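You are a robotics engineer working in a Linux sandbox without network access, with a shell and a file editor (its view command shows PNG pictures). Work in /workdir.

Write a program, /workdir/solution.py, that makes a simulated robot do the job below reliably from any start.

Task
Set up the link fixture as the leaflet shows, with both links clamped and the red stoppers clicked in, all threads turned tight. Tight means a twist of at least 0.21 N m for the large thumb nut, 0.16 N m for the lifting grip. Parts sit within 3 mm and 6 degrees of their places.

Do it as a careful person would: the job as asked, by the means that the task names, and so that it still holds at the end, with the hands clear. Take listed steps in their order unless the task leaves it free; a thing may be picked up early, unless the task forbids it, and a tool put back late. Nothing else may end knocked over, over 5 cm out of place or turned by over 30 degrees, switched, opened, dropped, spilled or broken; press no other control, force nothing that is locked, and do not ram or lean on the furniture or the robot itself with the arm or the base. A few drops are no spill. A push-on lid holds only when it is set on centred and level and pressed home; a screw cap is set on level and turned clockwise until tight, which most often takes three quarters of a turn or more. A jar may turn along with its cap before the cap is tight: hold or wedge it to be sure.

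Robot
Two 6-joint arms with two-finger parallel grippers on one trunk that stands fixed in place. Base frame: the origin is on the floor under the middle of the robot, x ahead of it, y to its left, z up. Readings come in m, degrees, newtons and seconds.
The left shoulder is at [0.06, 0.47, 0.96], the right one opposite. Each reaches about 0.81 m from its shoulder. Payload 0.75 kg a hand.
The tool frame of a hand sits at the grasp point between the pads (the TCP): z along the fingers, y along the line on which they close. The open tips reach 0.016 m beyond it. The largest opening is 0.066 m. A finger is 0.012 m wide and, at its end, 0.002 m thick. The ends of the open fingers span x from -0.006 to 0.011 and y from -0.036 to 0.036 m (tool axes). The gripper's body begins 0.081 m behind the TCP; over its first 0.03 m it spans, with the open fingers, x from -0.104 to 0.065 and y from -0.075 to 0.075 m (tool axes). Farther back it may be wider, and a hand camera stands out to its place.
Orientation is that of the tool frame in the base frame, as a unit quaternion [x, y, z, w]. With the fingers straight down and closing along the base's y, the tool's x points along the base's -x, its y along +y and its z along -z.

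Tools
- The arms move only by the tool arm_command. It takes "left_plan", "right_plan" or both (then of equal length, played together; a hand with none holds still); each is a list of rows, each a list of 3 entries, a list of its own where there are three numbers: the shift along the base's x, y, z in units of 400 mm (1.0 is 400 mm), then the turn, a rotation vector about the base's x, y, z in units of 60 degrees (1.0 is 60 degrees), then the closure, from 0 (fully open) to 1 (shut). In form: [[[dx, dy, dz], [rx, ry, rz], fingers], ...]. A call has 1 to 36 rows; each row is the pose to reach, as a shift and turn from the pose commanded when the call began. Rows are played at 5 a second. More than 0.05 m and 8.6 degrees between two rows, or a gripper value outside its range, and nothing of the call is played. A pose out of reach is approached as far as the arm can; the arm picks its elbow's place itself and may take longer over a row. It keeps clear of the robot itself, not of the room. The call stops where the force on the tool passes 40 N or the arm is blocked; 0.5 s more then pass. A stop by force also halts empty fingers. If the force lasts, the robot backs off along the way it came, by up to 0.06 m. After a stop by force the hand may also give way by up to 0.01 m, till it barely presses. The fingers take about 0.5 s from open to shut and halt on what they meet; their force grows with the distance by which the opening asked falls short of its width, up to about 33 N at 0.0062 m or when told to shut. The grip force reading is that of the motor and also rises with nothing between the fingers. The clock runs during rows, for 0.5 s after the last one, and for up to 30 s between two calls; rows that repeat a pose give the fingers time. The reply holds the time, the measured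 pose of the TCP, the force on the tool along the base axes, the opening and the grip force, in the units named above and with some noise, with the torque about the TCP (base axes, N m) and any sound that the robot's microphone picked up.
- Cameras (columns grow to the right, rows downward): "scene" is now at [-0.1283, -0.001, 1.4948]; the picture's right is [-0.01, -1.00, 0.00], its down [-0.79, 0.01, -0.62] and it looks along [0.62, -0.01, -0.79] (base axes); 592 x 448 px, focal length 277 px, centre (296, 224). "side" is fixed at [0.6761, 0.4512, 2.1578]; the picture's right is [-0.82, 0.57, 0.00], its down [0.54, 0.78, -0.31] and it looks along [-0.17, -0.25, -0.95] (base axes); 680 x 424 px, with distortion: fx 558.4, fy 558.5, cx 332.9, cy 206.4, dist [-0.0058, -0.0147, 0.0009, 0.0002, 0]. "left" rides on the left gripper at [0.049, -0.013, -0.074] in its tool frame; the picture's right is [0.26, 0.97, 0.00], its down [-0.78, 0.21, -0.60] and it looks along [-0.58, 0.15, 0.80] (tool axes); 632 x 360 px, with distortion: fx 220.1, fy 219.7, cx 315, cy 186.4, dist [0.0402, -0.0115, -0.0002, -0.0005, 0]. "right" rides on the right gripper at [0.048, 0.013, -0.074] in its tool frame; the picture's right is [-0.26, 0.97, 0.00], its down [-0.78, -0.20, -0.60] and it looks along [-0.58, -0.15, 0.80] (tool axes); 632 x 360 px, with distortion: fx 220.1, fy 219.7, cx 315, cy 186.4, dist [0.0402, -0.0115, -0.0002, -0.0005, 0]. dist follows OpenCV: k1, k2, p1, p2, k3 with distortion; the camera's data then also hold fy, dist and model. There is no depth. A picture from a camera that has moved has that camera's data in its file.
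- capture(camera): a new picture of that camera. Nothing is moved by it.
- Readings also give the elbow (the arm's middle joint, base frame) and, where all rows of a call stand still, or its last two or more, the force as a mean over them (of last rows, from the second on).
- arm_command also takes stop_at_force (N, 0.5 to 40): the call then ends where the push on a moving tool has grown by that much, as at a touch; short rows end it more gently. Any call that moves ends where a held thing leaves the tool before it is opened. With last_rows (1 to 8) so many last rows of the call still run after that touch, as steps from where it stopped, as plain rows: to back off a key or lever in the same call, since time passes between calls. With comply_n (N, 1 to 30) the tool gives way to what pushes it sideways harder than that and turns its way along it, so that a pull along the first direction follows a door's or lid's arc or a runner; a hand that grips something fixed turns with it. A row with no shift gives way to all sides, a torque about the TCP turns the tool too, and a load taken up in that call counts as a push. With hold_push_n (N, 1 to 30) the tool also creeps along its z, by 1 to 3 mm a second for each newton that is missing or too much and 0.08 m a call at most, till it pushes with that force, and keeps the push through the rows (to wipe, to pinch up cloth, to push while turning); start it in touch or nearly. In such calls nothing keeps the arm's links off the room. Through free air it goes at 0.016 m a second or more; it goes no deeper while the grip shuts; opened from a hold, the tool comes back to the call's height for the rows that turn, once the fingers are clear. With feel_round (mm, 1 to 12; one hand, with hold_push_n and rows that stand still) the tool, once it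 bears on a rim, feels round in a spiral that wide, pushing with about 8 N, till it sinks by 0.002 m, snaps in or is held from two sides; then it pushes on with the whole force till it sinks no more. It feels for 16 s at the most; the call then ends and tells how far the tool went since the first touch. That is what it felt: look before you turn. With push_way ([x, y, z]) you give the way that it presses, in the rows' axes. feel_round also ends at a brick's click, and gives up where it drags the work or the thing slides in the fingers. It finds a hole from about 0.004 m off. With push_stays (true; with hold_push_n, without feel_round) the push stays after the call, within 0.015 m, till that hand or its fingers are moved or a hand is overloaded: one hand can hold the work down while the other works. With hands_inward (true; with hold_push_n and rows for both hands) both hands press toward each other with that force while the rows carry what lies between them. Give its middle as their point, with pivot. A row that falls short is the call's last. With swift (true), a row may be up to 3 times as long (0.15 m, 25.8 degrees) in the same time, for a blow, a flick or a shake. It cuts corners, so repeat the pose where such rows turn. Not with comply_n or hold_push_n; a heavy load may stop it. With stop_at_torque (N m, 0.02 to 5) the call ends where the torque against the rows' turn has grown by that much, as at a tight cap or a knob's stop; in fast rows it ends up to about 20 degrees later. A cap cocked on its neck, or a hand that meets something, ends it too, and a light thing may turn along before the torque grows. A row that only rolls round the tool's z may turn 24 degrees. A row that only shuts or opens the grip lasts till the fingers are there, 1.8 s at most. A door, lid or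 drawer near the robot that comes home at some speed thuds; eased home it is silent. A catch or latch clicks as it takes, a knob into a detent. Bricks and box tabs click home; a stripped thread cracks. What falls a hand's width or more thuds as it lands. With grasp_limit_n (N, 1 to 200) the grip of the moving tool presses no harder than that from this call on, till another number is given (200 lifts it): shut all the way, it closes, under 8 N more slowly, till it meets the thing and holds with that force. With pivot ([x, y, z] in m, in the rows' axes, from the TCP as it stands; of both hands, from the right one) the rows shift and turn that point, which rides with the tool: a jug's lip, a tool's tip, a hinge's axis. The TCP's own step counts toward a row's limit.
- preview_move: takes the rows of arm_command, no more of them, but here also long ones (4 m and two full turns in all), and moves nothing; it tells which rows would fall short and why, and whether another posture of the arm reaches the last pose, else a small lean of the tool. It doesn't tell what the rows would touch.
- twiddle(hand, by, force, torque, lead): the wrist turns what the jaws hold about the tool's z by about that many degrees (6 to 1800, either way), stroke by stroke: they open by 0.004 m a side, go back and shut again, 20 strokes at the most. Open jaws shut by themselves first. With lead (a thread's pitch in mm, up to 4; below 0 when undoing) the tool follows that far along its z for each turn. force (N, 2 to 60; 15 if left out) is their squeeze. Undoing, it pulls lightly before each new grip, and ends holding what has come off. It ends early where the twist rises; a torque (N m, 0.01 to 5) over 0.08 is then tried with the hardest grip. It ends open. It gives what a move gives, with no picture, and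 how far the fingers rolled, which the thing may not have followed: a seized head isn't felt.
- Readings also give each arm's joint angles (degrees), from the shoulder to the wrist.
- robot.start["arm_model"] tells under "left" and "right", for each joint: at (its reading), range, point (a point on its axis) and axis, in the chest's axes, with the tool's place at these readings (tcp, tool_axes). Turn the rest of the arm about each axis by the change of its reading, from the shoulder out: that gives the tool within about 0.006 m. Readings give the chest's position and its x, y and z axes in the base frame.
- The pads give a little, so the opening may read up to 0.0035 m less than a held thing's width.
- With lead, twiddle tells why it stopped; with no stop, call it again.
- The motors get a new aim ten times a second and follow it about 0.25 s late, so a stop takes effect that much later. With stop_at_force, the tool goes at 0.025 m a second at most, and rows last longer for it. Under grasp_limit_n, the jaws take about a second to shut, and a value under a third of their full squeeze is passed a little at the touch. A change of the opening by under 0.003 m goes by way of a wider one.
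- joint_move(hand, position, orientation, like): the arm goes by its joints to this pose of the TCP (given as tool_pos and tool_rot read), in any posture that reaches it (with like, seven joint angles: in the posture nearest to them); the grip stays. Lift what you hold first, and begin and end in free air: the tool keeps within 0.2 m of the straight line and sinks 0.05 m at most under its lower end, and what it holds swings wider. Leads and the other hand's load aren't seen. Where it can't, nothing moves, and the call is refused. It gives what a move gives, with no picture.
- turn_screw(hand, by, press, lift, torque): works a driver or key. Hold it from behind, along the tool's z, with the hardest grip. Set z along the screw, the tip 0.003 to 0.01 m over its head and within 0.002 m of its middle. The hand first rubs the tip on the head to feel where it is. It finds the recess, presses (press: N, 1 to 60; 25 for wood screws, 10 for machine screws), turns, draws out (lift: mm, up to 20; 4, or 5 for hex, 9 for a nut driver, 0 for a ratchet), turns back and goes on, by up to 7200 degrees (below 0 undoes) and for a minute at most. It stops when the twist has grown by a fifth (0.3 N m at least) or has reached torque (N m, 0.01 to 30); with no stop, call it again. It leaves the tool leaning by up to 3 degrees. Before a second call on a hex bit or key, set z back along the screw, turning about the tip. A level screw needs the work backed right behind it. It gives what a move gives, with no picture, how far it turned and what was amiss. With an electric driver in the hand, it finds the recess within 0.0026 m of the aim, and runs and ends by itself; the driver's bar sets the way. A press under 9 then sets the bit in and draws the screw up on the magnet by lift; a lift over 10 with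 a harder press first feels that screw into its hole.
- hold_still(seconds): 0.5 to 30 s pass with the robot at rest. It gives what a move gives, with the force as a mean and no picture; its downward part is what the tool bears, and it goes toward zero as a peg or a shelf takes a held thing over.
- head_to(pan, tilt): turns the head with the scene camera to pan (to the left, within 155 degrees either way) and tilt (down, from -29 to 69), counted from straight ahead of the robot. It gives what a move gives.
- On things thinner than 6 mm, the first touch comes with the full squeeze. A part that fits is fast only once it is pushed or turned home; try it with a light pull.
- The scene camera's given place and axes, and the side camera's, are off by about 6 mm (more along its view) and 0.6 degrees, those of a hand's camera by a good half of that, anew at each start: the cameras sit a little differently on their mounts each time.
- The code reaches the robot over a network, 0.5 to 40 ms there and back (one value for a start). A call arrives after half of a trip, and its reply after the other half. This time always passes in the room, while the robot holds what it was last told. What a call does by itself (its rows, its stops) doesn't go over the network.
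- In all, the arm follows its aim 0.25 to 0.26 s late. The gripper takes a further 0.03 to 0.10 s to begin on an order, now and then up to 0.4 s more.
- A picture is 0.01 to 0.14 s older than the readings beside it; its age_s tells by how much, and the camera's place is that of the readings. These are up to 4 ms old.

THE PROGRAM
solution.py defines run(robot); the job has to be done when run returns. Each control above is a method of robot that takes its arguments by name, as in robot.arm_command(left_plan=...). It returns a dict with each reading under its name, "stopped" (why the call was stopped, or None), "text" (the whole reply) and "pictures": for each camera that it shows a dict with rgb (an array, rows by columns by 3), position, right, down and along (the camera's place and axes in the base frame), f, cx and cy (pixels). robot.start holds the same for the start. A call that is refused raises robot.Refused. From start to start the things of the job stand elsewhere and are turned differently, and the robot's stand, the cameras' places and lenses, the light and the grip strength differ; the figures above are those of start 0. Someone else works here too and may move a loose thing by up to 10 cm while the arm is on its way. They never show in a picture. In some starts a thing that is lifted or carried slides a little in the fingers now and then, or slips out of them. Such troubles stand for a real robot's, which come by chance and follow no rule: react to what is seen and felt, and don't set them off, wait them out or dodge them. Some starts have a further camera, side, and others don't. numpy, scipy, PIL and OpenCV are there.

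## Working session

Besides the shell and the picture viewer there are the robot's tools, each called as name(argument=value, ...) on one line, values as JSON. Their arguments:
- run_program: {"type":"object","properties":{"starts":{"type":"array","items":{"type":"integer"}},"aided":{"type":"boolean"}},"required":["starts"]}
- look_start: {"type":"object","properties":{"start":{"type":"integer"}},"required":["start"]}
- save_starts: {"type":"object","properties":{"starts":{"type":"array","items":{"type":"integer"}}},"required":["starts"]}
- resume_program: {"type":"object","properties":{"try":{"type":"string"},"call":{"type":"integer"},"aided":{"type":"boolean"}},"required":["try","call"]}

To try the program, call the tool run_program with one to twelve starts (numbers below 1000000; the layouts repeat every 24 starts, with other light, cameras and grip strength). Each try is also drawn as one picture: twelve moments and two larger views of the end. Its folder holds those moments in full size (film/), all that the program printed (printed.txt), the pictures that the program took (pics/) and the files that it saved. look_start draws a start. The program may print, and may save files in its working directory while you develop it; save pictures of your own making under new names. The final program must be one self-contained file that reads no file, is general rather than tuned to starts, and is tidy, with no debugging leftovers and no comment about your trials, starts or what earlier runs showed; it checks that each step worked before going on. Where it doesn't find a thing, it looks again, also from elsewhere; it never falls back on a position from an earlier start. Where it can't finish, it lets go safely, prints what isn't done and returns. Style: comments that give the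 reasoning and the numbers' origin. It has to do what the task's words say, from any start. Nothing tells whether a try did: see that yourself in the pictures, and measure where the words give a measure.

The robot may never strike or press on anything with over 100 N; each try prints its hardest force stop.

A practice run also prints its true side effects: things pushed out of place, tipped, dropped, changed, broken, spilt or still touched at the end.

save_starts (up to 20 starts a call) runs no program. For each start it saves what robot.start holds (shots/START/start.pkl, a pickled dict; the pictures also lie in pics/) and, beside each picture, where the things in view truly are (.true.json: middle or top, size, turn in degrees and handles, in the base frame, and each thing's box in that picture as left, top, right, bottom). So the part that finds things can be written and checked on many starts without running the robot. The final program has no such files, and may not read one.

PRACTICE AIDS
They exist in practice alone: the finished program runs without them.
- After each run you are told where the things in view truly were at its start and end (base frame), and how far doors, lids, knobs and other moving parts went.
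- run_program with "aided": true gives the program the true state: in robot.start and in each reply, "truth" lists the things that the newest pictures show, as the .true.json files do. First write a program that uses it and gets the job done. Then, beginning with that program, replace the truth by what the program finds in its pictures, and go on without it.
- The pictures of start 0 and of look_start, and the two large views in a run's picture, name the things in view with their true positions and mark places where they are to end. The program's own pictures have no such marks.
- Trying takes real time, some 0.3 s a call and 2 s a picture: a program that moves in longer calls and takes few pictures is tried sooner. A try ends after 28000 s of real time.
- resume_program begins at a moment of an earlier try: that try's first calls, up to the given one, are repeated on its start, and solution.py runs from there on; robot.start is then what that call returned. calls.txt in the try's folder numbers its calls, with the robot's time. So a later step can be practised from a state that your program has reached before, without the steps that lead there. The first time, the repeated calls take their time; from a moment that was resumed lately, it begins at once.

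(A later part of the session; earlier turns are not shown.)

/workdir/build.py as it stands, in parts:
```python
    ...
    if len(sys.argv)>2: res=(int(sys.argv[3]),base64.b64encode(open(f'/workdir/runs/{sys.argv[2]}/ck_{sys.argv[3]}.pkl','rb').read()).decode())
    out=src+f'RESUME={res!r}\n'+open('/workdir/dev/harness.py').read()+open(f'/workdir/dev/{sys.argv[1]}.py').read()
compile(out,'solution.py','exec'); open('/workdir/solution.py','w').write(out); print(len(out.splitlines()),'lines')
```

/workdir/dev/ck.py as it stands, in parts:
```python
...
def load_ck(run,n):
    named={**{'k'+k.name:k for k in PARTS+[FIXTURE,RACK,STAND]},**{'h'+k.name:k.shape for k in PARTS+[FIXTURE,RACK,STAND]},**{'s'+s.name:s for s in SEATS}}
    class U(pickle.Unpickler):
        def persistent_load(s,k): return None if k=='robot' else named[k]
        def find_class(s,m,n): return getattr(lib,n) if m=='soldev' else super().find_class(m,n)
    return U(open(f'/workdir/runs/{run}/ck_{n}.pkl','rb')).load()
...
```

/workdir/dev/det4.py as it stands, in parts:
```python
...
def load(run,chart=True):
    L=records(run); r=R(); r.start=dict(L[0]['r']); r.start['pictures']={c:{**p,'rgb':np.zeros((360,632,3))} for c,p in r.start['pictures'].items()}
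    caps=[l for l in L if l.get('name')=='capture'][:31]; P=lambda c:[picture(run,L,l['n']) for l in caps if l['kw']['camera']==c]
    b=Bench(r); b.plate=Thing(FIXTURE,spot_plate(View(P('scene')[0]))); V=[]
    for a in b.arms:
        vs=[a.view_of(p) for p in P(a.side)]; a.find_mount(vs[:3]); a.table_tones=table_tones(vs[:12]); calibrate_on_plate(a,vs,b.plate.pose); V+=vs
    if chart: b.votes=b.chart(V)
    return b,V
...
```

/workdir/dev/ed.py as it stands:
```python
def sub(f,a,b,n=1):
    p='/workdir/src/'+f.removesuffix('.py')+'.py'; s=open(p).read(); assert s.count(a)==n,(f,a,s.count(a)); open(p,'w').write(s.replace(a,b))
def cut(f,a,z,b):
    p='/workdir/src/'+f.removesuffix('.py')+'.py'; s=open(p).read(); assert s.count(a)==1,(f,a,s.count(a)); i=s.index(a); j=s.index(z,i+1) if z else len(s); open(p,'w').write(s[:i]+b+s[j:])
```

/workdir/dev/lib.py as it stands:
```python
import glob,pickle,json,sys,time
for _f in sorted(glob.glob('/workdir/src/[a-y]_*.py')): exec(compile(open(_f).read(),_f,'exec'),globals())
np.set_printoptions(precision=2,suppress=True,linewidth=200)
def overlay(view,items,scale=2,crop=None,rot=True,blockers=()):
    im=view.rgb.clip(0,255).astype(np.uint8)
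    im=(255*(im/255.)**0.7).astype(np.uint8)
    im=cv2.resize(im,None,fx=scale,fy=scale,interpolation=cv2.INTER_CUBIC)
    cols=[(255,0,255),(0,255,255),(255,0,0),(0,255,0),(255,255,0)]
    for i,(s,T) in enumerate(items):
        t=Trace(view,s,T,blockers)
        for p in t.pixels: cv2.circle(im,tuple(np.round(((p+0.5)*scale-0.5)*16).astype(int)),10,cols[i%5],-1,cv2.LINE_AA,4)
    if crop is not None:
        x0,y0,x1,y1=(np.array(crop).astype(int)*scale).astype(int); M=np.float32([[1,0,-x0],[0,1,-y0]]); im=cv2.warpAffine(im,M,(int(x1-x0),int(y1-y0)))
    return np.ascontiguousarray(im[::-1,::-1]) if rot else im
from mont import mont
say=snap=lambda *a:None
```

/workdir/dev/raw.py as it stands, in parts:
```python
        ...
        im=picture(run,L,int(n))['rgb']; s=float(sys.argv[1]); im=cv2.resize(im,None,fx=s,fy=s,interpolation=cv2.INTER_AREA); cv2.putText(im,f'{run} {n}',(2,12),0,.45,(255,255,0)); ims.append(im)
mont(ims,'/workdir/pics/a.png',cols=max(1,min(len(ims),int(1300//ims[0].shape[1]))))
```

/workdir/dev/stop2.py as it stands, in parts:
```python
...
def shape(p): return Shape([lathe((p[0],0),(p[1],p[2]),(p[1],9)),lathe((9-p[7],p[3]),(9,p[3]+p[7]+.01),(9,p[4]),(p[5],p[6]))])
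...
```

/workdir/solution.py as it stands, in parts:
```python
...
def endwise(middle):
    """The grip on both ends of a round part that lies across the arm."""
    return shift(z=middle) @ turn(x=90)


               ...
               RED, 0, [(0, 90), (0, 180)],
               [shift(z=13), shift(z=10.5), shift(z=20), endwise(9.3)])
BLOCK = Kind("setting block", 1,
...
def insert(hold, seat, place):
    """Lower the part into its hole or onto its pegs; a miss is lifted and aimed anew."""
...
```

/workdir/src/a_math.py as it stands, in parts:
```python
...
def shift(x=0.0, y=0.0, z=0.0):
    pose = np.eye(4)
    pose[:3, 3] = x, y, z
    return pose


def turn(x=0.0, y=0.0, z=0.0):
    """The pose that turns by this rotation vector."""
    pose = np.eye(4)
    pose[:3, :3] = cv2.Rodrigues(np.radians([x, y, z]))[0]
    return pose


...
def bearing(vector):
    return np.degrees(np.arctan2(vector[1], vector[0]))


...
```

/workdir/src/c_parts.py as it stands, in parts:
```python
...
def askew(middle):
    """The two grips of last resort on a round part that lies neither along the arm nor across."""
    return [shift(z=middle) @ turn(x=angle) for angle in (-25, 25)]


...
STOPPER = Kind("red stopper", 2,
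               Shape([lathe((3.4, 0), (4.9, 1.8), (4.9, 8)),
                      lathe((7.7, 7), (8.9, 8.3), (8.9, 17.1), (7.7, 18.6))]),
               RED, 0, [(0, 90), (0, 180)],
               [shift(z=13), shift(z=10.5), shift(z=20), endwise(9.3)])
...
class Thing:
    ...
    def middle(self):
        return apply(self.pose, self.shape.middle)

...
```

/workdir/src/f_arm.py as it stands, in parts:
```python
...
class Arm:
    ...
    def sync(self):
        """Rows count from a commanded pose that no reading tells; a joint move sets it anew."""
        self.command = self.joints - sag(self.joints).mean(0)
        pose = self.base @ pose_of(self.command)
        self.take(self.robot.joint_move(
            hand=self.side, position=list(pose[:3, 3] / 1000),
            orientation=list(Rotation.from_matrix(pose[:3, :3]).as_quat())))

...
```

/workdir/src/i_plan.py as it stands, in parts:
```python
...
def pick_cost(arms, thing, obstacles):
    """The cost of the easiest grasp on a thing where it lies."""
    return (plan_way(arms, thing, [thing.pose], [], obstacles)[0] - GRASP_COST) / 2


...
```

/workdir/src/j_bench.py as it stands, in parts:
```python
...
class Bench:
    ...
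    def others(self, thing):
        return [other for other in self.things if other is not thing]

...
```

```bash
cd /workdir && export OMP_NUM_THREADS=1 && cat dev/ck.py | head -40; ls /tmp/audit_*.pkl | wc -l; cat > dev/audit3.py <<'EOF'
from ck import *
import glob,time
np.set_printoptions(precision=0,suppress=True)
base=list(STOPPER.grips)
for f in sorted(glob.glob('/tmp/audit_*.pkl')):
    run,n,i,pose=pickle.load(open(f,'rb'))
    try: b=load_ck(run,n)
    except Exception as e: continue
    t=b.things[i]
    if t.kind is not STOPPER: continue
    t.pose=pose
    for a in b.arms: a.shunned=[]
    out=[]
    for extra in ([],askew(12),[shift(z=12)@turn(x=a) for a in (-25,25,-65,65)]):
        STOPPER.grips=base+extra
        out.append('%.1f'%pick_cost(b.arms,t,b.others(t)))
    print(run,n,t.middle[:2],'r%.0f'%min(np.linalg.norm(t.middle[:2]-a.base[:2,3]) for a in b.arms),'%.0f'%bearing(t.pose[:3,2]),out,flush=True)
EOF
cd dev && timeout 400 python audit3.py
```

```text
from sn import *
import lib,io
def load_ck(run,n):
    named={**{'k'+k.name:k for k in PARTS+[FIXTURE,RACK,STAND]},**{'h'+k.name:k.shape for k in PARTS+[FIXTURE,RACK,STAND]},**{'s'+s.name:s for s in SEATS}}
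    class U(pickle.Unpickler):
        def persistent_load(s,k): return None if k=='robot' else named[k]
        def find_class(s,m,n): return getattr(lib,n) if m=='soldev' else super().find_class(m,n)
    return U(open(f'/workdir/runs/{run}/ck_{n}.pkl','rb')).load()
def cks(run): return sorted(int(f.split('_')[-1][:-4]) for f in glob.glob(f'/workdir/runs/{run}/ck_*.pkl'))
def views_in(run,L,bench,n0,n1):
    out=[]
    for l in L:
        if l.get('name')=='capture' and n0<=l['n']<=n1 and l['kw']['camera']!='scene':
            arm=bench.arms[l['kw']['camera']=='right']; prev=[m for m in L if 'name' in m and m['n']<l['n'] and arm.side+'_finger_gap' in m['r']][-1]
            arm.gap=prev['r'][arm.side+'_finger_gap']*1000; out.append(arm.view_of(picture(run,L,l['n'])))
    return out
28
021_start28 266 [663. 303.] r626 -104 ['inf', '8.6', '8.0']
021_start28 292 [676. 386.] r622 -104 ['inf', '8.5', '7.9']
021_start28 292 [718. 338.] r671 -104 ['inf', 'inf', '8.4']
021_start33 281 [ 721. -115.] r751 -159 ['inf', 'inf', 'inf']
021_start33 281 [728. -56.] r786 33 ['inf', 'inf', 'inf']
021_start33 281 [765. 416.] r707 -64 ['inf', '11.0', '8.6']
021_start33 300 [662.  14.] r755 95 ['inf', 'inf', 'inf']
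021_start33 300 [710. -90.] r753 60 ['inf', 'inf', 'inf']
028_start111 244 [652. 274.] r623 -109 ['inf', '8.4', '7.9']
028_start96 250 [708.  88.] r752 22 ['inf', 'inf', 'inf']
028_start96 250 [762. 118.] r785 -123 ['inf', 'inf', 'inf']
028_start96 266 [669. 145.] r691 103 ['inf', 'inf', 'inf']
028_start96 266 [755. 245.] r731 126 ['inf', '8.9', '8.9']
030_start116 299 [748. 284.] r712 -53 ['inf', '8.7', '8.7']
030_start129 278 [719.  30.] r792 17 ['inf', 'inf', 'inf']
030_start129 314 [711.  16.] r794 167 ['inf', 'inf', 'inf']
030_start129 332 [661.   6.] r759 75 ['inf', 'inf', 'inf']
030_start129 332 [698. -71.] r753 -60 ['inf', 'inf', 'inf']
```

```bash
cd /workdir && export OMP_NUM_THREADS=1 && python - <<'EOF'
import sys
sys.path.insert(0,'/workdir/dev')
from ed import *
sub('c_parts',"[shift(z=13), shift(z=10.5), shift(z=20), endwise(9.3)])","[shift(z=13), shift(z=10.5), shift(z=20), endwise(9.3), *askew(12)])")
EOF
cat build.py; python build.py final && wc -l solution.py && python -c "import ast;ast.parse(open('solution.py').read())" && grep -c DBG solution.py
```

```text
import sys,glob,base64,re
src=''.join(open(f).read() for f in sorted(glob.glob('/workdir/src/[a-y]_*.py')))
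if sys.argv[1]=='final':
    out=''.join(l for l in src.splitlines(True) if '#DBG' not in l).rstrip()+'\n'
else:
    res=None
    if len(sys.argv)>2: res=(int(sys.argv[3]),base64.b64encode(open(f'/workdir/runs/{sys.argv[2]}/ck_{sys.argv[3]}.pkl','rb').read()).decode())
    out=src+f'RESUME={res!r}\n'+open('/workdir/dev/harness.py').read()+open(f'/workdir/dev/{sys.argv[1]}.py').read()
compile(out,'solution.py','exec'); open('/workdir/solution.py','w').write(out); print(len(out.splitlines()),'lines')
2291 lines
2291 solution.py
0
```

run_program(starts=[130,131,134,141,142,143,145,147])

```text
start 130: the program ran to its end; ended at 1641 s after 888 calls; force stops 0; side effects: none; picture: runs/032_start130/film.png
truly, at the start (base frame, m): locating pin middle [0.518, 0.204, 0.758], turned -149.0 degrees; locating pin middle [0.442, 0.16, 0.758], turned 11.0 degrees; locating pin middle [0.384, 0.164, 0.758], turned 165.0 degrees; locating pin middle [0.437, 0.434, 0.758], turned 32.0 degrees; heel post middle [0.376, 0.267, 0.766], turned 81.0 degrees; heel post middle [0.361, 0.112, 0.766], turned -121.0 degrees; datum ball pin middle [0.514, 0.427, 0.765], turned 86.0 degrees; setting block middle [0.424, -0.279, 0.752], turned -45.0 degrees; milled link middle [0.43, 0.235, 0.748], turned -90.0 degrees; fixture strap middle [0.393, 0.037, 0.746], turned 113.0 degrees; thick washer middle [0.501, -0.198, 0.758], turned -78.0 degrees; milled link middle [0.439, 0.353, 0.748], turned 144.0 degrees; fixture strap middle [0.644, -0.209, 0.746], turned 135.0 degrees; thick washer middle [0.513, -0.253, 0.758], turned -78.0 degrees; chip stopper middle [0.691, 0.303, 0.749], turned 115.0 degrees; chip stopper middle [0.613, 0.437, 0.749], turned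 -37.0 degrees
truly, at the end (base frame, m): locating pin middle [0.505, -0.006, 0.767], turned -172.0 degrees; locating pin middle [0.504, -0.06, 0.767], turned -27.0 degrees; locating pin middle [0.506, 0.044, 0.767], turned 166.0 degrees; locating pin middle [0.506, 0.098, 0.767], turned -10.0 degrees; heel post middle [0.587, 0.069, 0.775], turned 63.0 degrees; heel post middle [0.585, -0.035, 0.775], turned 176.0 degrees; datum ball pin middle [0.604, -0.105, 0.774], turned 18.0 degrees; setting block middle [0.608, 0.135, 0.775], turned 89.0 degrees; milled link middle [0.504, -0.033, 0.783], turned -91.0 degrees; fixture strap middle [0.545, -0.034, 0.797], turned -91.0 degrees; thick washer middle [0.547, -0.034, 0.805], turned -91.0 degrees; milled link middle [0.506, 0.071, 0.783], turned 89.0 degrees; fixture strap middle [0.549, 0.07, 0.797], turned -91.0 degrees; thick washer middle [0.549, 0.07, 0.805], turned -114.0 degrees; chip stopper middle [0.488, -0.108, 0.766], turned 44.0 degrees; chip stopper middle [0.492, 0.146, 0.766], turned -76.0 degrees
The fixture is set up.

start 131: the program ran to its end; ended at 1776 s after 955 calls; force stops 0; side effects: none; picture: runs/032_start131/film.png
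truly, at the start (base frame, m): locating pin middle [0.674, 0.208, 0.758], turned -56.0 degrees; locating pin middle [0.458, 0.558, 0.758], turned 16.0 degrees; locating pin middle [0.352, 0.302, 0.758], turned 57.0 degrees; locating pin middle [0.388, 0.464, 0.758], turned -77.0 degrees; heel post middle [0.662, 0.279, 0.766], turned 159.0 degrees; heel post middle [0.443, 0.245, 0.766], turned 111.0 degrees; datum ball pin middle [0.678, 0.404, 0.765], turned -140.0 degrees; setting block middle [0.369, -0.24, 0.752], turned -164.0 degrees; milled link middle [0.418, 0.353, 0.748], turned -66.0 degrees; fixture strap middle [0.658, -0.32, 0.746], turned 1.0 degrees; thick washer middle [0.525, -0.083, 0.758], turned -83.0 degrees; milled link middle [0.446, 0.482, 0.748], turned -71.0 degrees; fixture strap middle [0.496, -0.37, 0.746], turned 116.0 degrees; thick washer middle [0.532, -0.138, 0.758], turned -83.0 degrees; chip stopper middle [0.354, 0.196, 0.749], turned -6.0 degrees; chip stopper middle [0.574, 0.557, 0.749], turned -13.0 degrees
truly, at the end (base frame, m): locating pin middle [0.506, 0.199, 0.767], turned -66.0 degrees; locating pin middle [0.506, 0.096, 0.767], turned -34.0 degrees; locating pin middle [0.506, 0.042, 0.767], turned 17.0 degrees; locating pin middle [0.506, 0.145, 0.767], turned -120.0 degrees; heel post middle [0.587, 0.068, 0.775], turned 171.0 degrees; heel post middle [0.587, 0.172, 0.775], turned 132.0 degrees; datum ball pin middle [0.607, -0.002, 0.774], turned -177.0 degrees; setting block middle [0.607, 0.238, 0.775], turned -90.0 degrees; milled link middle [0.506, 0.069, 0.783], turned -90.0 degrees; fixture strap middle [0.548, 0.172, 0.797], turned -90.0 degrees; thick washer middle [0.549, 0.069, 0.805], turned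 -55.0 degrees; milled link middle [0.506, 0.173, 0.783], turned -90.0 degrees; fixture strap middle [0.547, 0.069, 0.797], turned -90.0 degrees; thick washer middle [0.549, 0.173, 0.805], turned -34.0 degrees; chip stopper middle [0.491, 0.248, 0.766], turned 156.0 degrees; chip stopper middle [0.491, -0.006, 0.766], turned -72.0 degrees
The fixture is set up.

start 134: the program ran to its end; ended at 455 s after 265 calls; force stops 0; side effects: none; picture: runs/032_start134/film.png
truly, at the start (base frame, m): locating pin middle [0.47, 0.432, 0.758], turned 120.0 degrees; locating pin middle [0.687, 0.113, 0.758], turned 13.0 degrees; locating pin middle [0.46, 0.299, 0.758], turned -170.0 degrees; locating pin middle [0.681, 0.071, 0.758], turned 16.0 degrees; heel post middle [0.63, 0.204, 0.766], turned 100.0 degrees; heel post middle [0.416, -0.011, 0.766], turned 51.0 degrees; datum ball pin middle [0.691, 0.197, 0.765], turned 102.0 degrees; setting block middle [0.517, -0.343, 0.752], turned 73.0 degrees; milled link middle [0.394, 0.425, 0.748], turned -152.0 degrees; fixture strap middle [0.374, 0.047, 0.746], turned 94.0 degrees; thick washer middle [0.471, -0.181, 0.758], turned -77.0 degrees; milled link middle [0.411, 0.23, 0.748], turned -48.0 degrees; fixture strap middle [0.585, -0.25, 0.746], turned 20.0 degrees; thick washer middle [0.484, -0.235, 0.758], turned -77.0 degrees; chip stopper middle [0.394, 0.35, 0.749], turned -7.0 degrees; chip stopper middle [0.589, 0.21, 0.749], turned 1.0 degrees
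truly, at the end (base frame, m): locating pin middle [0.507, 0.045, 0.767], turned 80.0 degrees; locating pin middle [0.507, -0.059, 0.767], turned -27.0 degrees; locating pin middle [0.507, -0.005, 0.767], turned 142.0 degrees; locating pin middle [0.507, 0.099, 0.767], turned 65.0 degrees; heel post middle [0.588, 0.072, 0.775], turned 102.0 degrees; heel post middle [0.588, -0.032, 0.775], turned 23.0 degrees; datum ball pin middle [0.656, 0.087, 0.749], turned 165.0 degrees; setting block middle [0.608, 0.138, 0.775], turned 89.0 degrees; milled link middle [0.394, 0.425, 0.748], turned -152.0 degrees; fixture strap middle [0.374, 0.047, 0.746], turned 94.0 degrees; thick washer middle [0.471, -0.181, 0.758], turned -77.0 degrees; milled link middle [0.411, 0.23, 0.748], turned -48.0 degrees; fixture strap middle [0.585, -0.25, 0.746], turned 20.0 degrees; thick washer middle [0.484, -0.235, 0.758], turned -77.0 degrees; chip stopper middle [0.394, 0.35, 0.749], turned -7.0 degrees; chip stopper middle [0.589, 0.21, 0.749], turned 1.0 degrees
Stopped, because no datum ball pin was within reach. Not done:
  datum ball pin at x 58, y -122 mm on the plate
  red stopper at x -58, y -127 mm on the plate
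  red stopper at x -58, y 127 mm on the plate
  link at x -43, y -52 mm on the plate
  link at x -43, y 52 mm on the plate
  strap at x 0, y -52 mm on the plate
  strap at x 0, y 52 mm on the plate
  washer at x 0, y -52 mm on the plate
  washer at x 0, y 52 mm on the plate
  thumb nut at x 0, y -52 mm on the plate
  thumb nut at x 0, y 52 mm on the plate
  lifting grip at x 0, y -127 mm on the plate
  lifting grip at x 0, y 127 mm on the plate

start 141: the program ran to its end; ended at 1598 s after 846 calls; force stops 0; side effects: none; picture: runs/032_start141/film.png
truly, at the start (base frame, m): locating pin middle [0.646, 0.339, 0.758], turned 128.0 degrees; locating pin middle [0.58, 0.206, 0.758], turned 175.0 degrees; locating pin middle [0.361, -0.027, 0.758], turned 83.0 degrees; locating pin middle [0.356, 0.111, 0.758], turned 38.0 degrees; heel post middle [0.542, 0.205, 0.766], turned -14.0 degrees; heel post middle [0.347, 0.366, 0.766], turned -104.0 degrees; datum ball pin middle [0.5, 0.196, 0.765], turned 174.0 degrees; setting block middle [0.33, -0.409, 0.752], turned 53.0 degrees; milled link middle [0.381, 0.284, 0.748], turned 72.0 degrees; fixture strap middle [0.686, -0.267, 0.746], turned 95.0 degrees; thick washer middle [0.353, -0.188, 0.758], turned -86.0 degrees; milled link middle [0.338, 0.46, 0.748], turned -55.0 degrees; fixture strap middle [0.559, -0.265, 0.746], turned -94.0 degrees; thick washer middle [0.357, -0.244, 0.758], turned -86.0 degrees; chip stopper middle [0.628, 0.107, 0.749], turned -107.0 degrees; chip stopper middle [0.65, 0.222, 0.749], turned -120.0 degrees
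truly, at the end (base frame, m): locating pin middle [0.456, 0.045, 0.767], turned 110.0 degrees; locating pin middle [0.456, 0.099, 0.767], turned 125.0 degrees; locating pin middle [0.456, -0.005, 0.767], turned 79.0 degrees; locating pin middle [0.457, -0.059, 0.767], turned 33.0 degrees; heel post middle [0.538, -0.031, 0.775], turned -104.0 degrees; heel post middle [0.537, 0.073, 0.775], turned -15.0 degrees; datum ball pin middle [0.558, -0.101, 0.774], turned 131.0 degrees; setting block middle [0.556, 0.139, 0.775], turned 90.0 degrees; milled link middle [0.456, -0.031, 0.783], turned 91.0 degrees; fixture strap middle [0.498, 0.072, 0.797], turned -90.0 degrees; thick washer middle [0.5, -0.031, 0.805], turned -98.0 degrees; milled link middle [0.456, 0.072, 0.783], turned 91.0 degrees; fixture strap middle [0.499, -0.032, 0.797], turned -90.0 degrees; thick washer middle [0.498, 0.072, 0.805], turned -131.0 degrees; chip stopper middle [0.44, 0.147, 0.766], turned -120.0 degrees; chip stopper middle [0.442, -0.107, 0.766], turned -149.0 degrees
The fixture is set up.

start 142: the program ran to its end; ended at 1711 s after 954 calls; force stops 0; side effects: none; picture: runs/032_start142/film.png
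truly, at the start (base frame, m): locating pin middle [0.437, 0.251, 0.758], turned -21.0 degrees; locating pin middle [0.465, 0.429, 0.758], turned 139.0 degrees; locating pin middle [0.684, 0.299, 0.758], turned -58.0 degrees; locating pin middle [0.437, 0.356, 0.758], turned 151.0 degrees; heel post middle [0.37, 0.265, 0.766], turned 66.0 degrees; heel post middle [0.369, 0.07, 0.766], turned -26.0 degrees; datum ball pin middle [0.371, 0.199, 0.765], turned -154.0 degrees; setting block middle [0.684, -0.321, 0.752], turned 99.0 degrees; milled link middle [0.642, 0.458, 0.748], turned -174.0 degrees; fixture strap middle [0.588, -0.248, 0.746], turned -86.0 degrees; thick washer middle [0.441, -0.205, 0.758], turned -97.0 degrees; milled link middle [0.387, 0.344, 0.748], turned -84.0 degrees; fixture strap middle [0.619, -0.431, 0.746], turned -106.0 degrees; thick washer middle [0.434, -0.26, 0.758], turned -97.0 degrees; chip stopper middle [0.673, 0.399, 0.749], turned 145.0 degrees; chip stopper middle [0.712, 0.222, 0.749], turned -25.0 degrees
truly, at the end (base frame, m): locating pin middle [0.504, 0.046, 0.767], turned -41.0 degrees; locating pin middle [0.503, -0.004, 0.767], turned -80.0 degrees; locating pin middle [0.504, 0.1, 0.767], turned 132.0 degrees; heel post middle [0.585, 0.072, 0.775], turned 132.0 degrees; datum ball pin middle [0.603, -0.102, 0.774], turned 161.0 degrees; setting block middle [0.605, 0.138, 0.775], turned -90.0 degrees; milled link middle [0.503, -0.031, 0.783], turned 90.0 degrees; fixture strap middle [0.546, 0.073, 0.797], turned -90.0 degrees; thick washer middle [0.546, -0.031, 0.805], turned -63.0 degrees; milled link middle [0.504, 0.072, 0.783], turned -90.0 degrees; fixture strap middle [0.544, -0.031, 0.797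], turned -90.0 degrees; thick washer middle [0.547, 0.073, 0.805], turned -38.0 degrees; chip stopper middle [0.489, 0.148, 0.766], turned 115.0 degrees; chip stopper middle [0.487, -0.106, 0.766], turned -59.0 degrees; large thumb nut middle [0.546, -0.031, 0.816], turned -128.0 degrees; lifting grip middle [0.547, 0.148, 0.788], turned -31.0 degrees
The fixture is set up.

start 143: the program ran to its end; ended at 1605 s after 885 calls; force stops 0; side effects: none; picture: runs/032_start143/film.png
truly, at the start (base frame, m): locating pin middle [0.438, 0.16, 0.758], turned -73.0 degrees; locating pin middle [0.368, 0.165, 0.758], turned -63.0 degrees; locating pin middle [0.43, 0.081, 0.758], turned -7.0 degrees; locating pin middle [0.395, 0.395, 0.758], turned 2.0 degrees; heel post middle [0.372, 0.211, 0.766], turned 179.0 degrees; heel post middle [0.712, 0.328, 0.766], turned -5.0 degrees; datum ball pin middle [0.706, 0.177, 0.765], turned -16.0 degrees; setting block middle [0.601, -0.325, 0.752], turned -175.0 degrees; milled link middle [0.439, 0.242, 0.748], turned 90.0 degrees; fixture strap middle [0.384, -0.26, 0.746], turned 20.0 degrees; thick washer middle [0.515, -0.226, 0.758], turned -93.0 degrees; milled link middle [0.465, 0.481, 0.748], turned 33.0 degrees; fixture strap middle [0.407, -0.42, 0.746], turned -71.0 degrees; thick washer middle [0.513, -0.281, 0.758], turned -93.0 degrees; chip stopper middle [0.614, 0.438, 0.749], turned -40.0 degrees; chip stopper middle [0.547, 0.203, 0.749], turned -64.0 degrees
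truly, at the end (base frame, m): locating pin middle [0.504, 0.044, 0.767], turned -76.0 degrees; locating pin middle [0.501, -0.06, 0.767], turned -104.0 degrees; locating pin middle [0.502, -0.006, 0.767], turned -12.0 degrees; heel post middle [0.583, -0.034, 0.775], turned 136.0 degrees; heel post middle [0.585, 0.069, 0.775], turned 0.0 degrees; datum ball pin middle [0.601, -0.105, 0.774], turned -51.0 degrees; setting block middle [0.607, 0.135, 0.775], turned -91.0 degrees; milled link middle [0.504, 0.071, 0.783], turned 89.0 degrees; fixture strap middle [0.543, -0.034, 0.797], turned -91.0 degrees; thick washer middle [0.545, -0.033, 0.805], turned -64.0 degrees; milled link middle [0.502, -0.033, 0.783], turned -91.0 degrees; fixture strap middle [0.547, 0.071, 0.797], turned -91.0 degrees; thick washer middle [0.547, 0.07, 0.805], turned -14.0 degrees; chip stopper middle [0.485, -0.107, 0.766], turned -116.0 degrees; chip stopper middle [0.491, 0.147, 0.766], turned -75.0 degrees; large thumb nut middle [0.547, 0.07, 0.816], turned 178.0 degrees
The fixture is set up.

start 145: the program ran to its end; ended at 1735 s after 903 calls; force stops 0; side effects: none; picture: runs/032_start145/film.png
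truly, at the start (base frame, m): locating pin middle [0.382, 0.158, 0.758], turned 16.0 degrees; locating pin middle [0.692, 0.252, 0.758], turned -2.0 degrees; locating pin middle [0.602, 0.22, 0.758], turned -6.0 degrees; locating pin middle [0.774, 0.308, 0.758], turned 88.0 degrees; heel post middle [0.348, 0.227, 0.766], turned 156.0 degrees; heel post middle [0.363, 0.082, 0.766], turned 85.0 degrees; datum ball pin middle [0.677, 0.213, 0.765], turned 3.0 degrees; setting block middle [0.376, -0.192, 0.752], turned -167.0 degrees; milled link middle [0.405, -0.034, 0.748], turned -61.0 degrees; fixture strap middle [0.683, -0.218, 0.746], turned -37.0 degrees; thick washer middle [0.511, -0.221, 0.758], turned -77.0 degrees; milled link middle [0.51, 0.425, 0.748], turned 23.0 degrees; fixture strap middle [0.751, -0.399, 0.746], turned -166.0 degrees; thick washer middle [0.524, -0.275, 0.758], turned -77.0 degrees; chip stopper middle [0.647, 0.404, 0.749], turned -134.0 degrees; chip stopper middle [0.371, 0.317, 0.749], turned -178.0 degrees
truly, at the end (base frame, m): locating pin middle [0.506, 0.045, 0.767], turned 14.0 degrees; locating pin middle [0.505, -0.059, 0.767], turned -34.0 degrees; locating pin middle [0.505, -0.005, 0.767], turned -26.0 degrees; locating pin middle [0.506, 0.099, 0.767], turned 97.0 degrees; heel post middle [0.587, 0.071, 0.775], turned -134.0 degrees; heel post middle [0.586, -0.033, 0.775], turned 42.0 degrees; datum ball pin middle [0.605, -0.103, 0.774], turned -55.0 degrees; setting block middle [0.607, 0.137, 0.775], turned -91.0 degrees; milled link middle [0.504, -0.032, 0.783], turned -90.0 degrees; fixture strap middle [0.546, -0.033, 0.797], turned -90.0 degrees; thick washer middle [0.548, -0.032, 0.805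], turned -73.0 degrees; milled link middle [0.506, 0.072, 0.783], turned -90.0 degrees; fixture strap middle [0.549, 0.071, 0.797], turned -91.0 degrees; thick washer middle [0.549, 0.072, 0.805], turned -96.0 degrees; chip stopper middle [0.489, -0.107, 0.766], turned -154.0 degrees; chip stopper middle [0.492, 0.147, 0.766], turned 150.0 degrees
The fixture is set up.

start 147: the program ran to its end; ended at 1659 s after 917 calls; force stops 0; side effects: none; picture: runs/032_start147/film.png
truly, at the start (base frame, m): locating pin middle [0.389, 0.199, 0.758], turned -53.0 degrees; locating pin middle [0.441, 0.29, 0.758], turned -28.0 degrees; locating pin middle [0.386, 0.1, 0.758], turned 8.0 degrees; locating pin middle [0.429, 0.216, 0.758], turned -122.0 degrees; heel post middle [0.756, 0.317, 0.766], turned 165.0 degrees; heel post middle [0.676, 0.467, 0.766], turned -102.0 degrees; datum ball pin middle [0.422, 0.144, 0.765], turned 49.0 degrees; setting block middle [0.43, -0.007, 0.752], turned 5.0 degrees; milled link middle [0.414, 0.433, 0.748], turned 129.0 degrees; fixture strap middle [0.613, -0.155, 0.746], turned 106.0 degrees; thick washer middle [0.398, -0.137, 0.758], turned -93.0 degrees; milled link middle [0.504, 0.526, 0.748], turned -157.0 degrees; fixture strap middle [0.476, -0.282, 0.746], turned -69.0 degrees; thick washer middle [0.394, -0.192, 0.758], turned -93.0 degrees; chip stopper middle [0.347, 0.268, 0.749], turned -53.0 degrees; chip stopper middle [0.405, 0.041, 0.749], turned -69.0 degrees
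truly, at the end (base frame, m): locating pin middle [0.504, 0.151, 0.767], turned -51.0 degrees; locating pin middle [0.506, 0.047, 0.767], turned -56.0 degrees; locating pin middle [0.505, 0.097, 0.767], turned 23.0 degrees; locating pin middle [0.507, -0.007, 0.767], turned -101.0 degrees; heel post middle [0.587, 0.021, 0.775], turned 169.0 degrees; heel post middle [0.585, 0.125, 0.775], turned -111.0 degrees; datum ball pin middle [0.608, -0.048, 0.774], turned 32.0 degrees; setting block middle [0.604, 0.191, 0.775], turned 91.0 degrees; milled link middle [0.506, 0.019, 0.783], turned 91.0 degrees; fixture strap middle [0.546, 0.124, 0.797], turned -89.0 degrees; thick washer middle [0.549, 0.021, 0.805], turned -70.0 degrees; milled link middle [0.505, 0.123, 0.783], turned 91.0 degrees; fixture strap middle [0.547, 0.02, 0.797], turned -89.0 degrees; thick washer middle [0.547, 0.124, 0.805], turned -50.0 degrees; chip stopper middle [0.488, 0.198, 0.766], turned -41.0 degrees; chip stopper middle [0.492, -0.056, 0.766], turned -85.0 degrees
The fixture is set up.
```

```bash
cd /workdir; ls runs/032_start134; ls runs/032_start134/pics | tail -40; tail -45 runs/032_start134/calls.txt | cut -c1-260
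```

```text
calls.txt
film
film.png
pics
printed.txt
solution.py
237_right.json
237_right.png
240_right.json
240_right.png
243_right.json
243_right.png
246_right.json
246_right.png
252_right.json
252_right.png
256_left.json
256_left.png
258_left.json
258_left.png
261_left.json
261_left.png
264_left.json
264_left.png
272_left.json
272_left.png
274_left.json
274_left.png
276_left.json
276_left.png
279_left.json
279_left.png
282_left.json
282_left.png
289_left.json
289_left.png
291_left.json
291_left.png
293_left.json
293_left.png
296_left.json
296_left.png
298_left.json
298_left.png
300_left.json
300_left.png
221 377.3 s capture
222 381.1 s arm_command
223 381.1 s capture
224 382.5 s arm_command
225 384.1 s arm_command
226 384.1 s capture
227 385.9 s arm_command
228 389.8 s arm_command
229 389.8 s capture
230 391.8 s arm_command
231 393.5 s arm_command
232 394.6 s arm_command
233 395.4 s arm_command
234 397.4 s arm_command
235 399.1 s arm_command
236 399.1 s capture
237 403.7 s arm_command
238 403.8 s capture
239 407.3 s arm_command
240 407.4 s capture
241 408.7 s arm_command
242 411.7 s arm_command
243 411.7 s capture
244 413.1 s arm_command
245 414.2 s arm_command
246 414.2 s capture
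247 416.0 s arm_command
248 418.0 s arm_command
249 420.8 s arm_command
250 421.6 s joint_move
251 425.7 s arm_command
252 425.7 s capture
253 428.9 s arm_command
254 428.9 s capture
255 432.1 s arm_command
256 432.1 s capture
257 438.6 s arm_command
258 438.6 s capture
259 441.8 s arm_command
260 441.8 s capture
261 444.9 s arm_command
262 444.9 s capture
263 449.5 s arm_command
264 450.2 s joint_move
265 454.7 s arm_command
```

View /workdir/runs/032_start134/film.png

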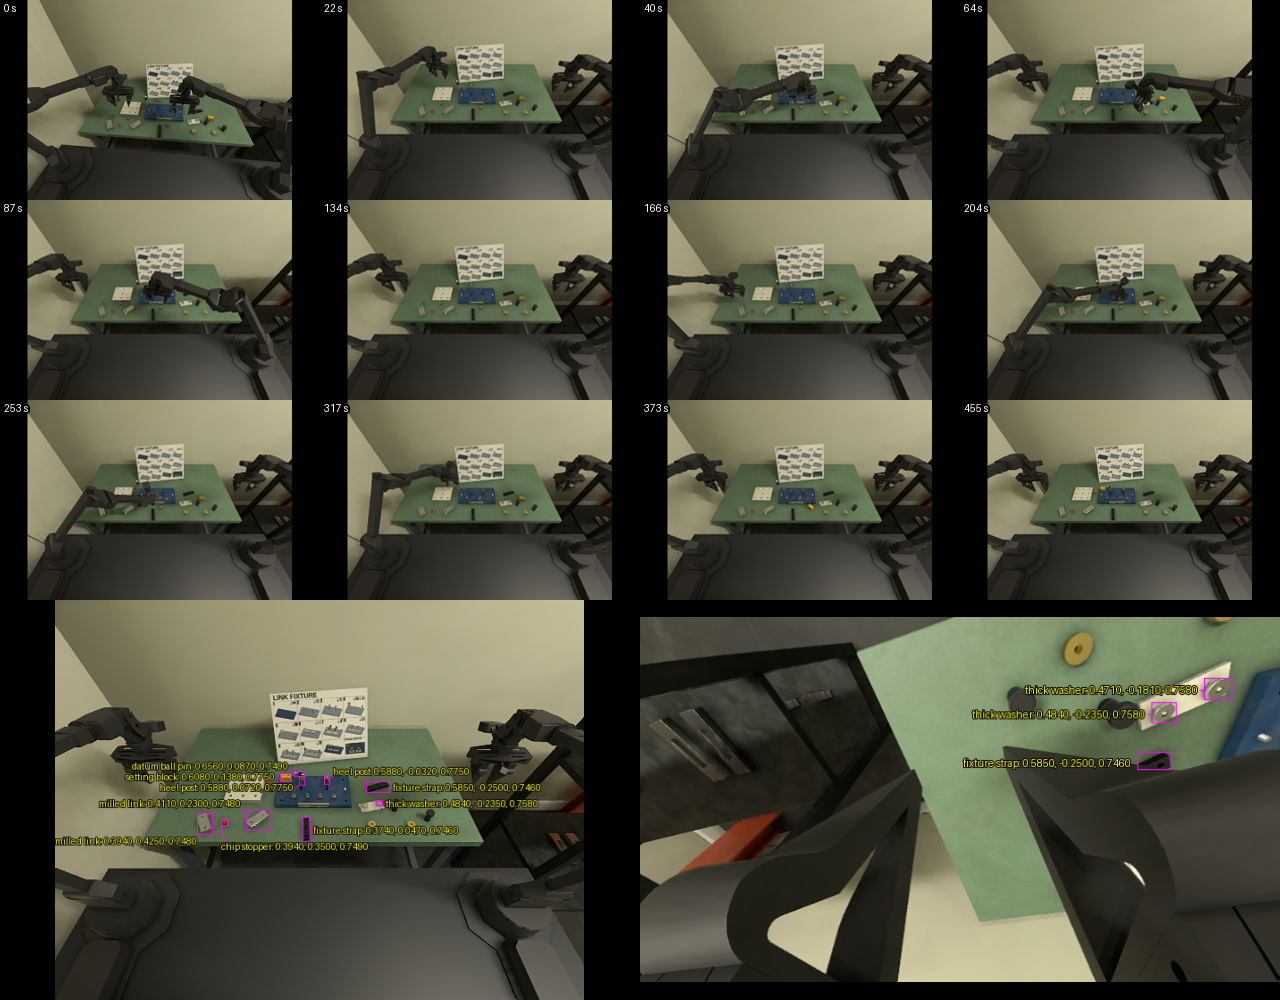

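```bash
cd /workdir && export OMP_NUM_THREADS=1 && cat > dev/where.py <<'EOF'
# crops of a run's pictures round some world points
import sys,glob,json,numpy as np,cv2
run=sys.argv[1]; P=np.array([float(x) for x in sys.argv[2].split(',')]); half=float(sys.argv[3]); lo,hi=[int(x) for x in sys.argv[4].split(',')]
tiles=[]
for f in sorted(glob.glob(f'/workdir/runs/{run}/pics/*.json')):
    n=int(f.split('/')[-1].split('_')[0])
    if not lo<=n<=hi: continue
    c=json.load(open(f))
    if 'position' not in c: print(c.keys()); break
    d=P-np.array(c['position']); z=d@c['along']
    if z<0.03: continue
    F=c.get('f',c.get('fx')); u=c['cx']+F*(d@c['right'])/z; v=c['cy']+F*(d@c['down'])/z
    im=cv2.imread(f[:-5]+'.png'); H,W=im.shape[:2]
    if not(0<u<W and 0<v<H): continue
    r=F*half/z; s=100/r
    t=cv2.warpAffine(im,np.array([[s,0,100-s*u],[0,s,100-s*v]]),(200,200),flags=cv2.INTER_CUBIC)
    cv2.putText(t,f.split('/')[-1][:-5],(2,12),0,0.45,(0,255,255),1); tiles.append(t)
print(len(tiles))
tiles=tiles[:48]
while len(tiles)%8: tiles.append(np.zeros((200,200,3),np.uint8))
cv2.imwrite('/workdir/pics/a.png',np.vstack([np.hstack(tiles[i:i+8]) for i in range(0,len(tiles),8)]))
EOF
rm -f pics/a.png; python dev/where.py 032_start134 0.68,0.15,0.755 0.11 0,400; cat runs/032_start134/pics/300_left.json
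```

```text
79
{"position": [0.4883, 0.0641, 0.9141], "right": [-0.5777, 0.8152, -0.0412], "down": [0.4957, 0.3905, 0.7757], "along": [0.6485, 0.4277, -0.6297], "f": 220.1, "cx": 315.0, "cy": 186.4, "fy": 219.7, "dist": [0.0402, -0.0115, -0.0002, -0.0005, 0], "model": "radial", "age_s": 0.105}
```

View /workdir/pics/a.png

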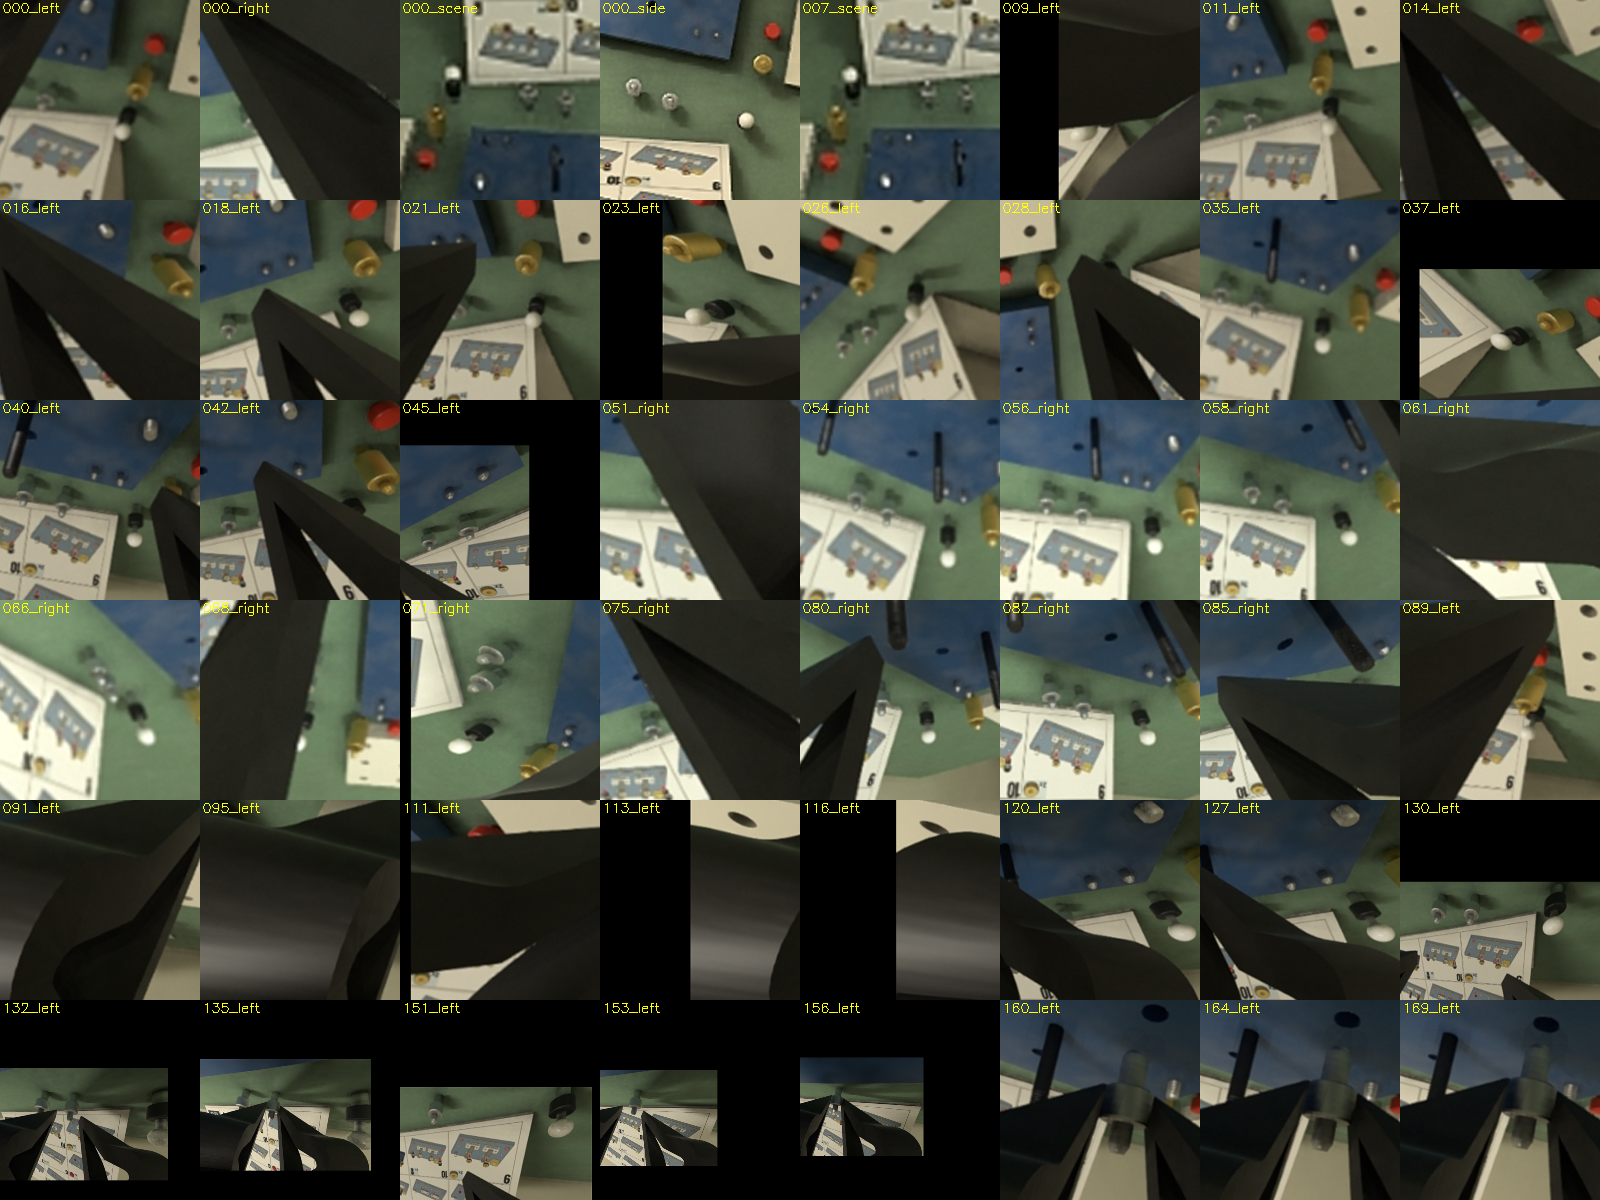

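```bash
cd /workdir && export OMP_NUM_THREADS=1 && rm -f pics/a.png; python dev/where.py 032_start134 0.68,0.15,0.755 0.11 150,400; cat runs/032_start134/pics/15[136]_left.json runs/032_start134/pics/13[025]_left.json| cut -c1-900
```

```text
37
{"position": [0.5526, 0.1336, 0.8726], "right": [0.3548, 0.9208, -0.1622], "down": [0.1725, 0.106, 0.9793], "along": [0.9188, -0.3754, -0.1212], "f": 220.1, "cx": 315.0, "cy": 186.4, "fy": 219.7, "dist": [0.0402, -0.0115, -0.0002, -0.0005, 0], "model": "radial", "age_s": 0.101}{"position": [0.5988, 0.1069, 0.7954], "right": [0.3381, 0.9267, -0.1641], "down": [0.1667, 0.1127, 0.9796], "along": [0.9263, -0.3586, -0.1163], "f": 220.1, "cx": 315.0, "cy": 186.4, "fy": 219.7, "dist": [0.0402, -0.0115, -0.0002, -0.0005, 0], "model": "radial", "age_s": 0.106}{"position": [0.5968, 0.1103, 0.783], "right": [0.3392, 0.9261, -0.1656], "down": [0.1707, 0.1125, 0.9789], "along": [0.9251, -0.3603, -0.1199], "f": 220.1, "cx": 315.0, "cy": 186.4, "fy": 219.7, "dist": [0.0402, -0.0115, -0.0002, -0.0005, 0], "model": "radial", "age_s": 0.104}{"position": [0.5616, 0.1716, 0.877], "right": [0.3468, 0.9253, -
```

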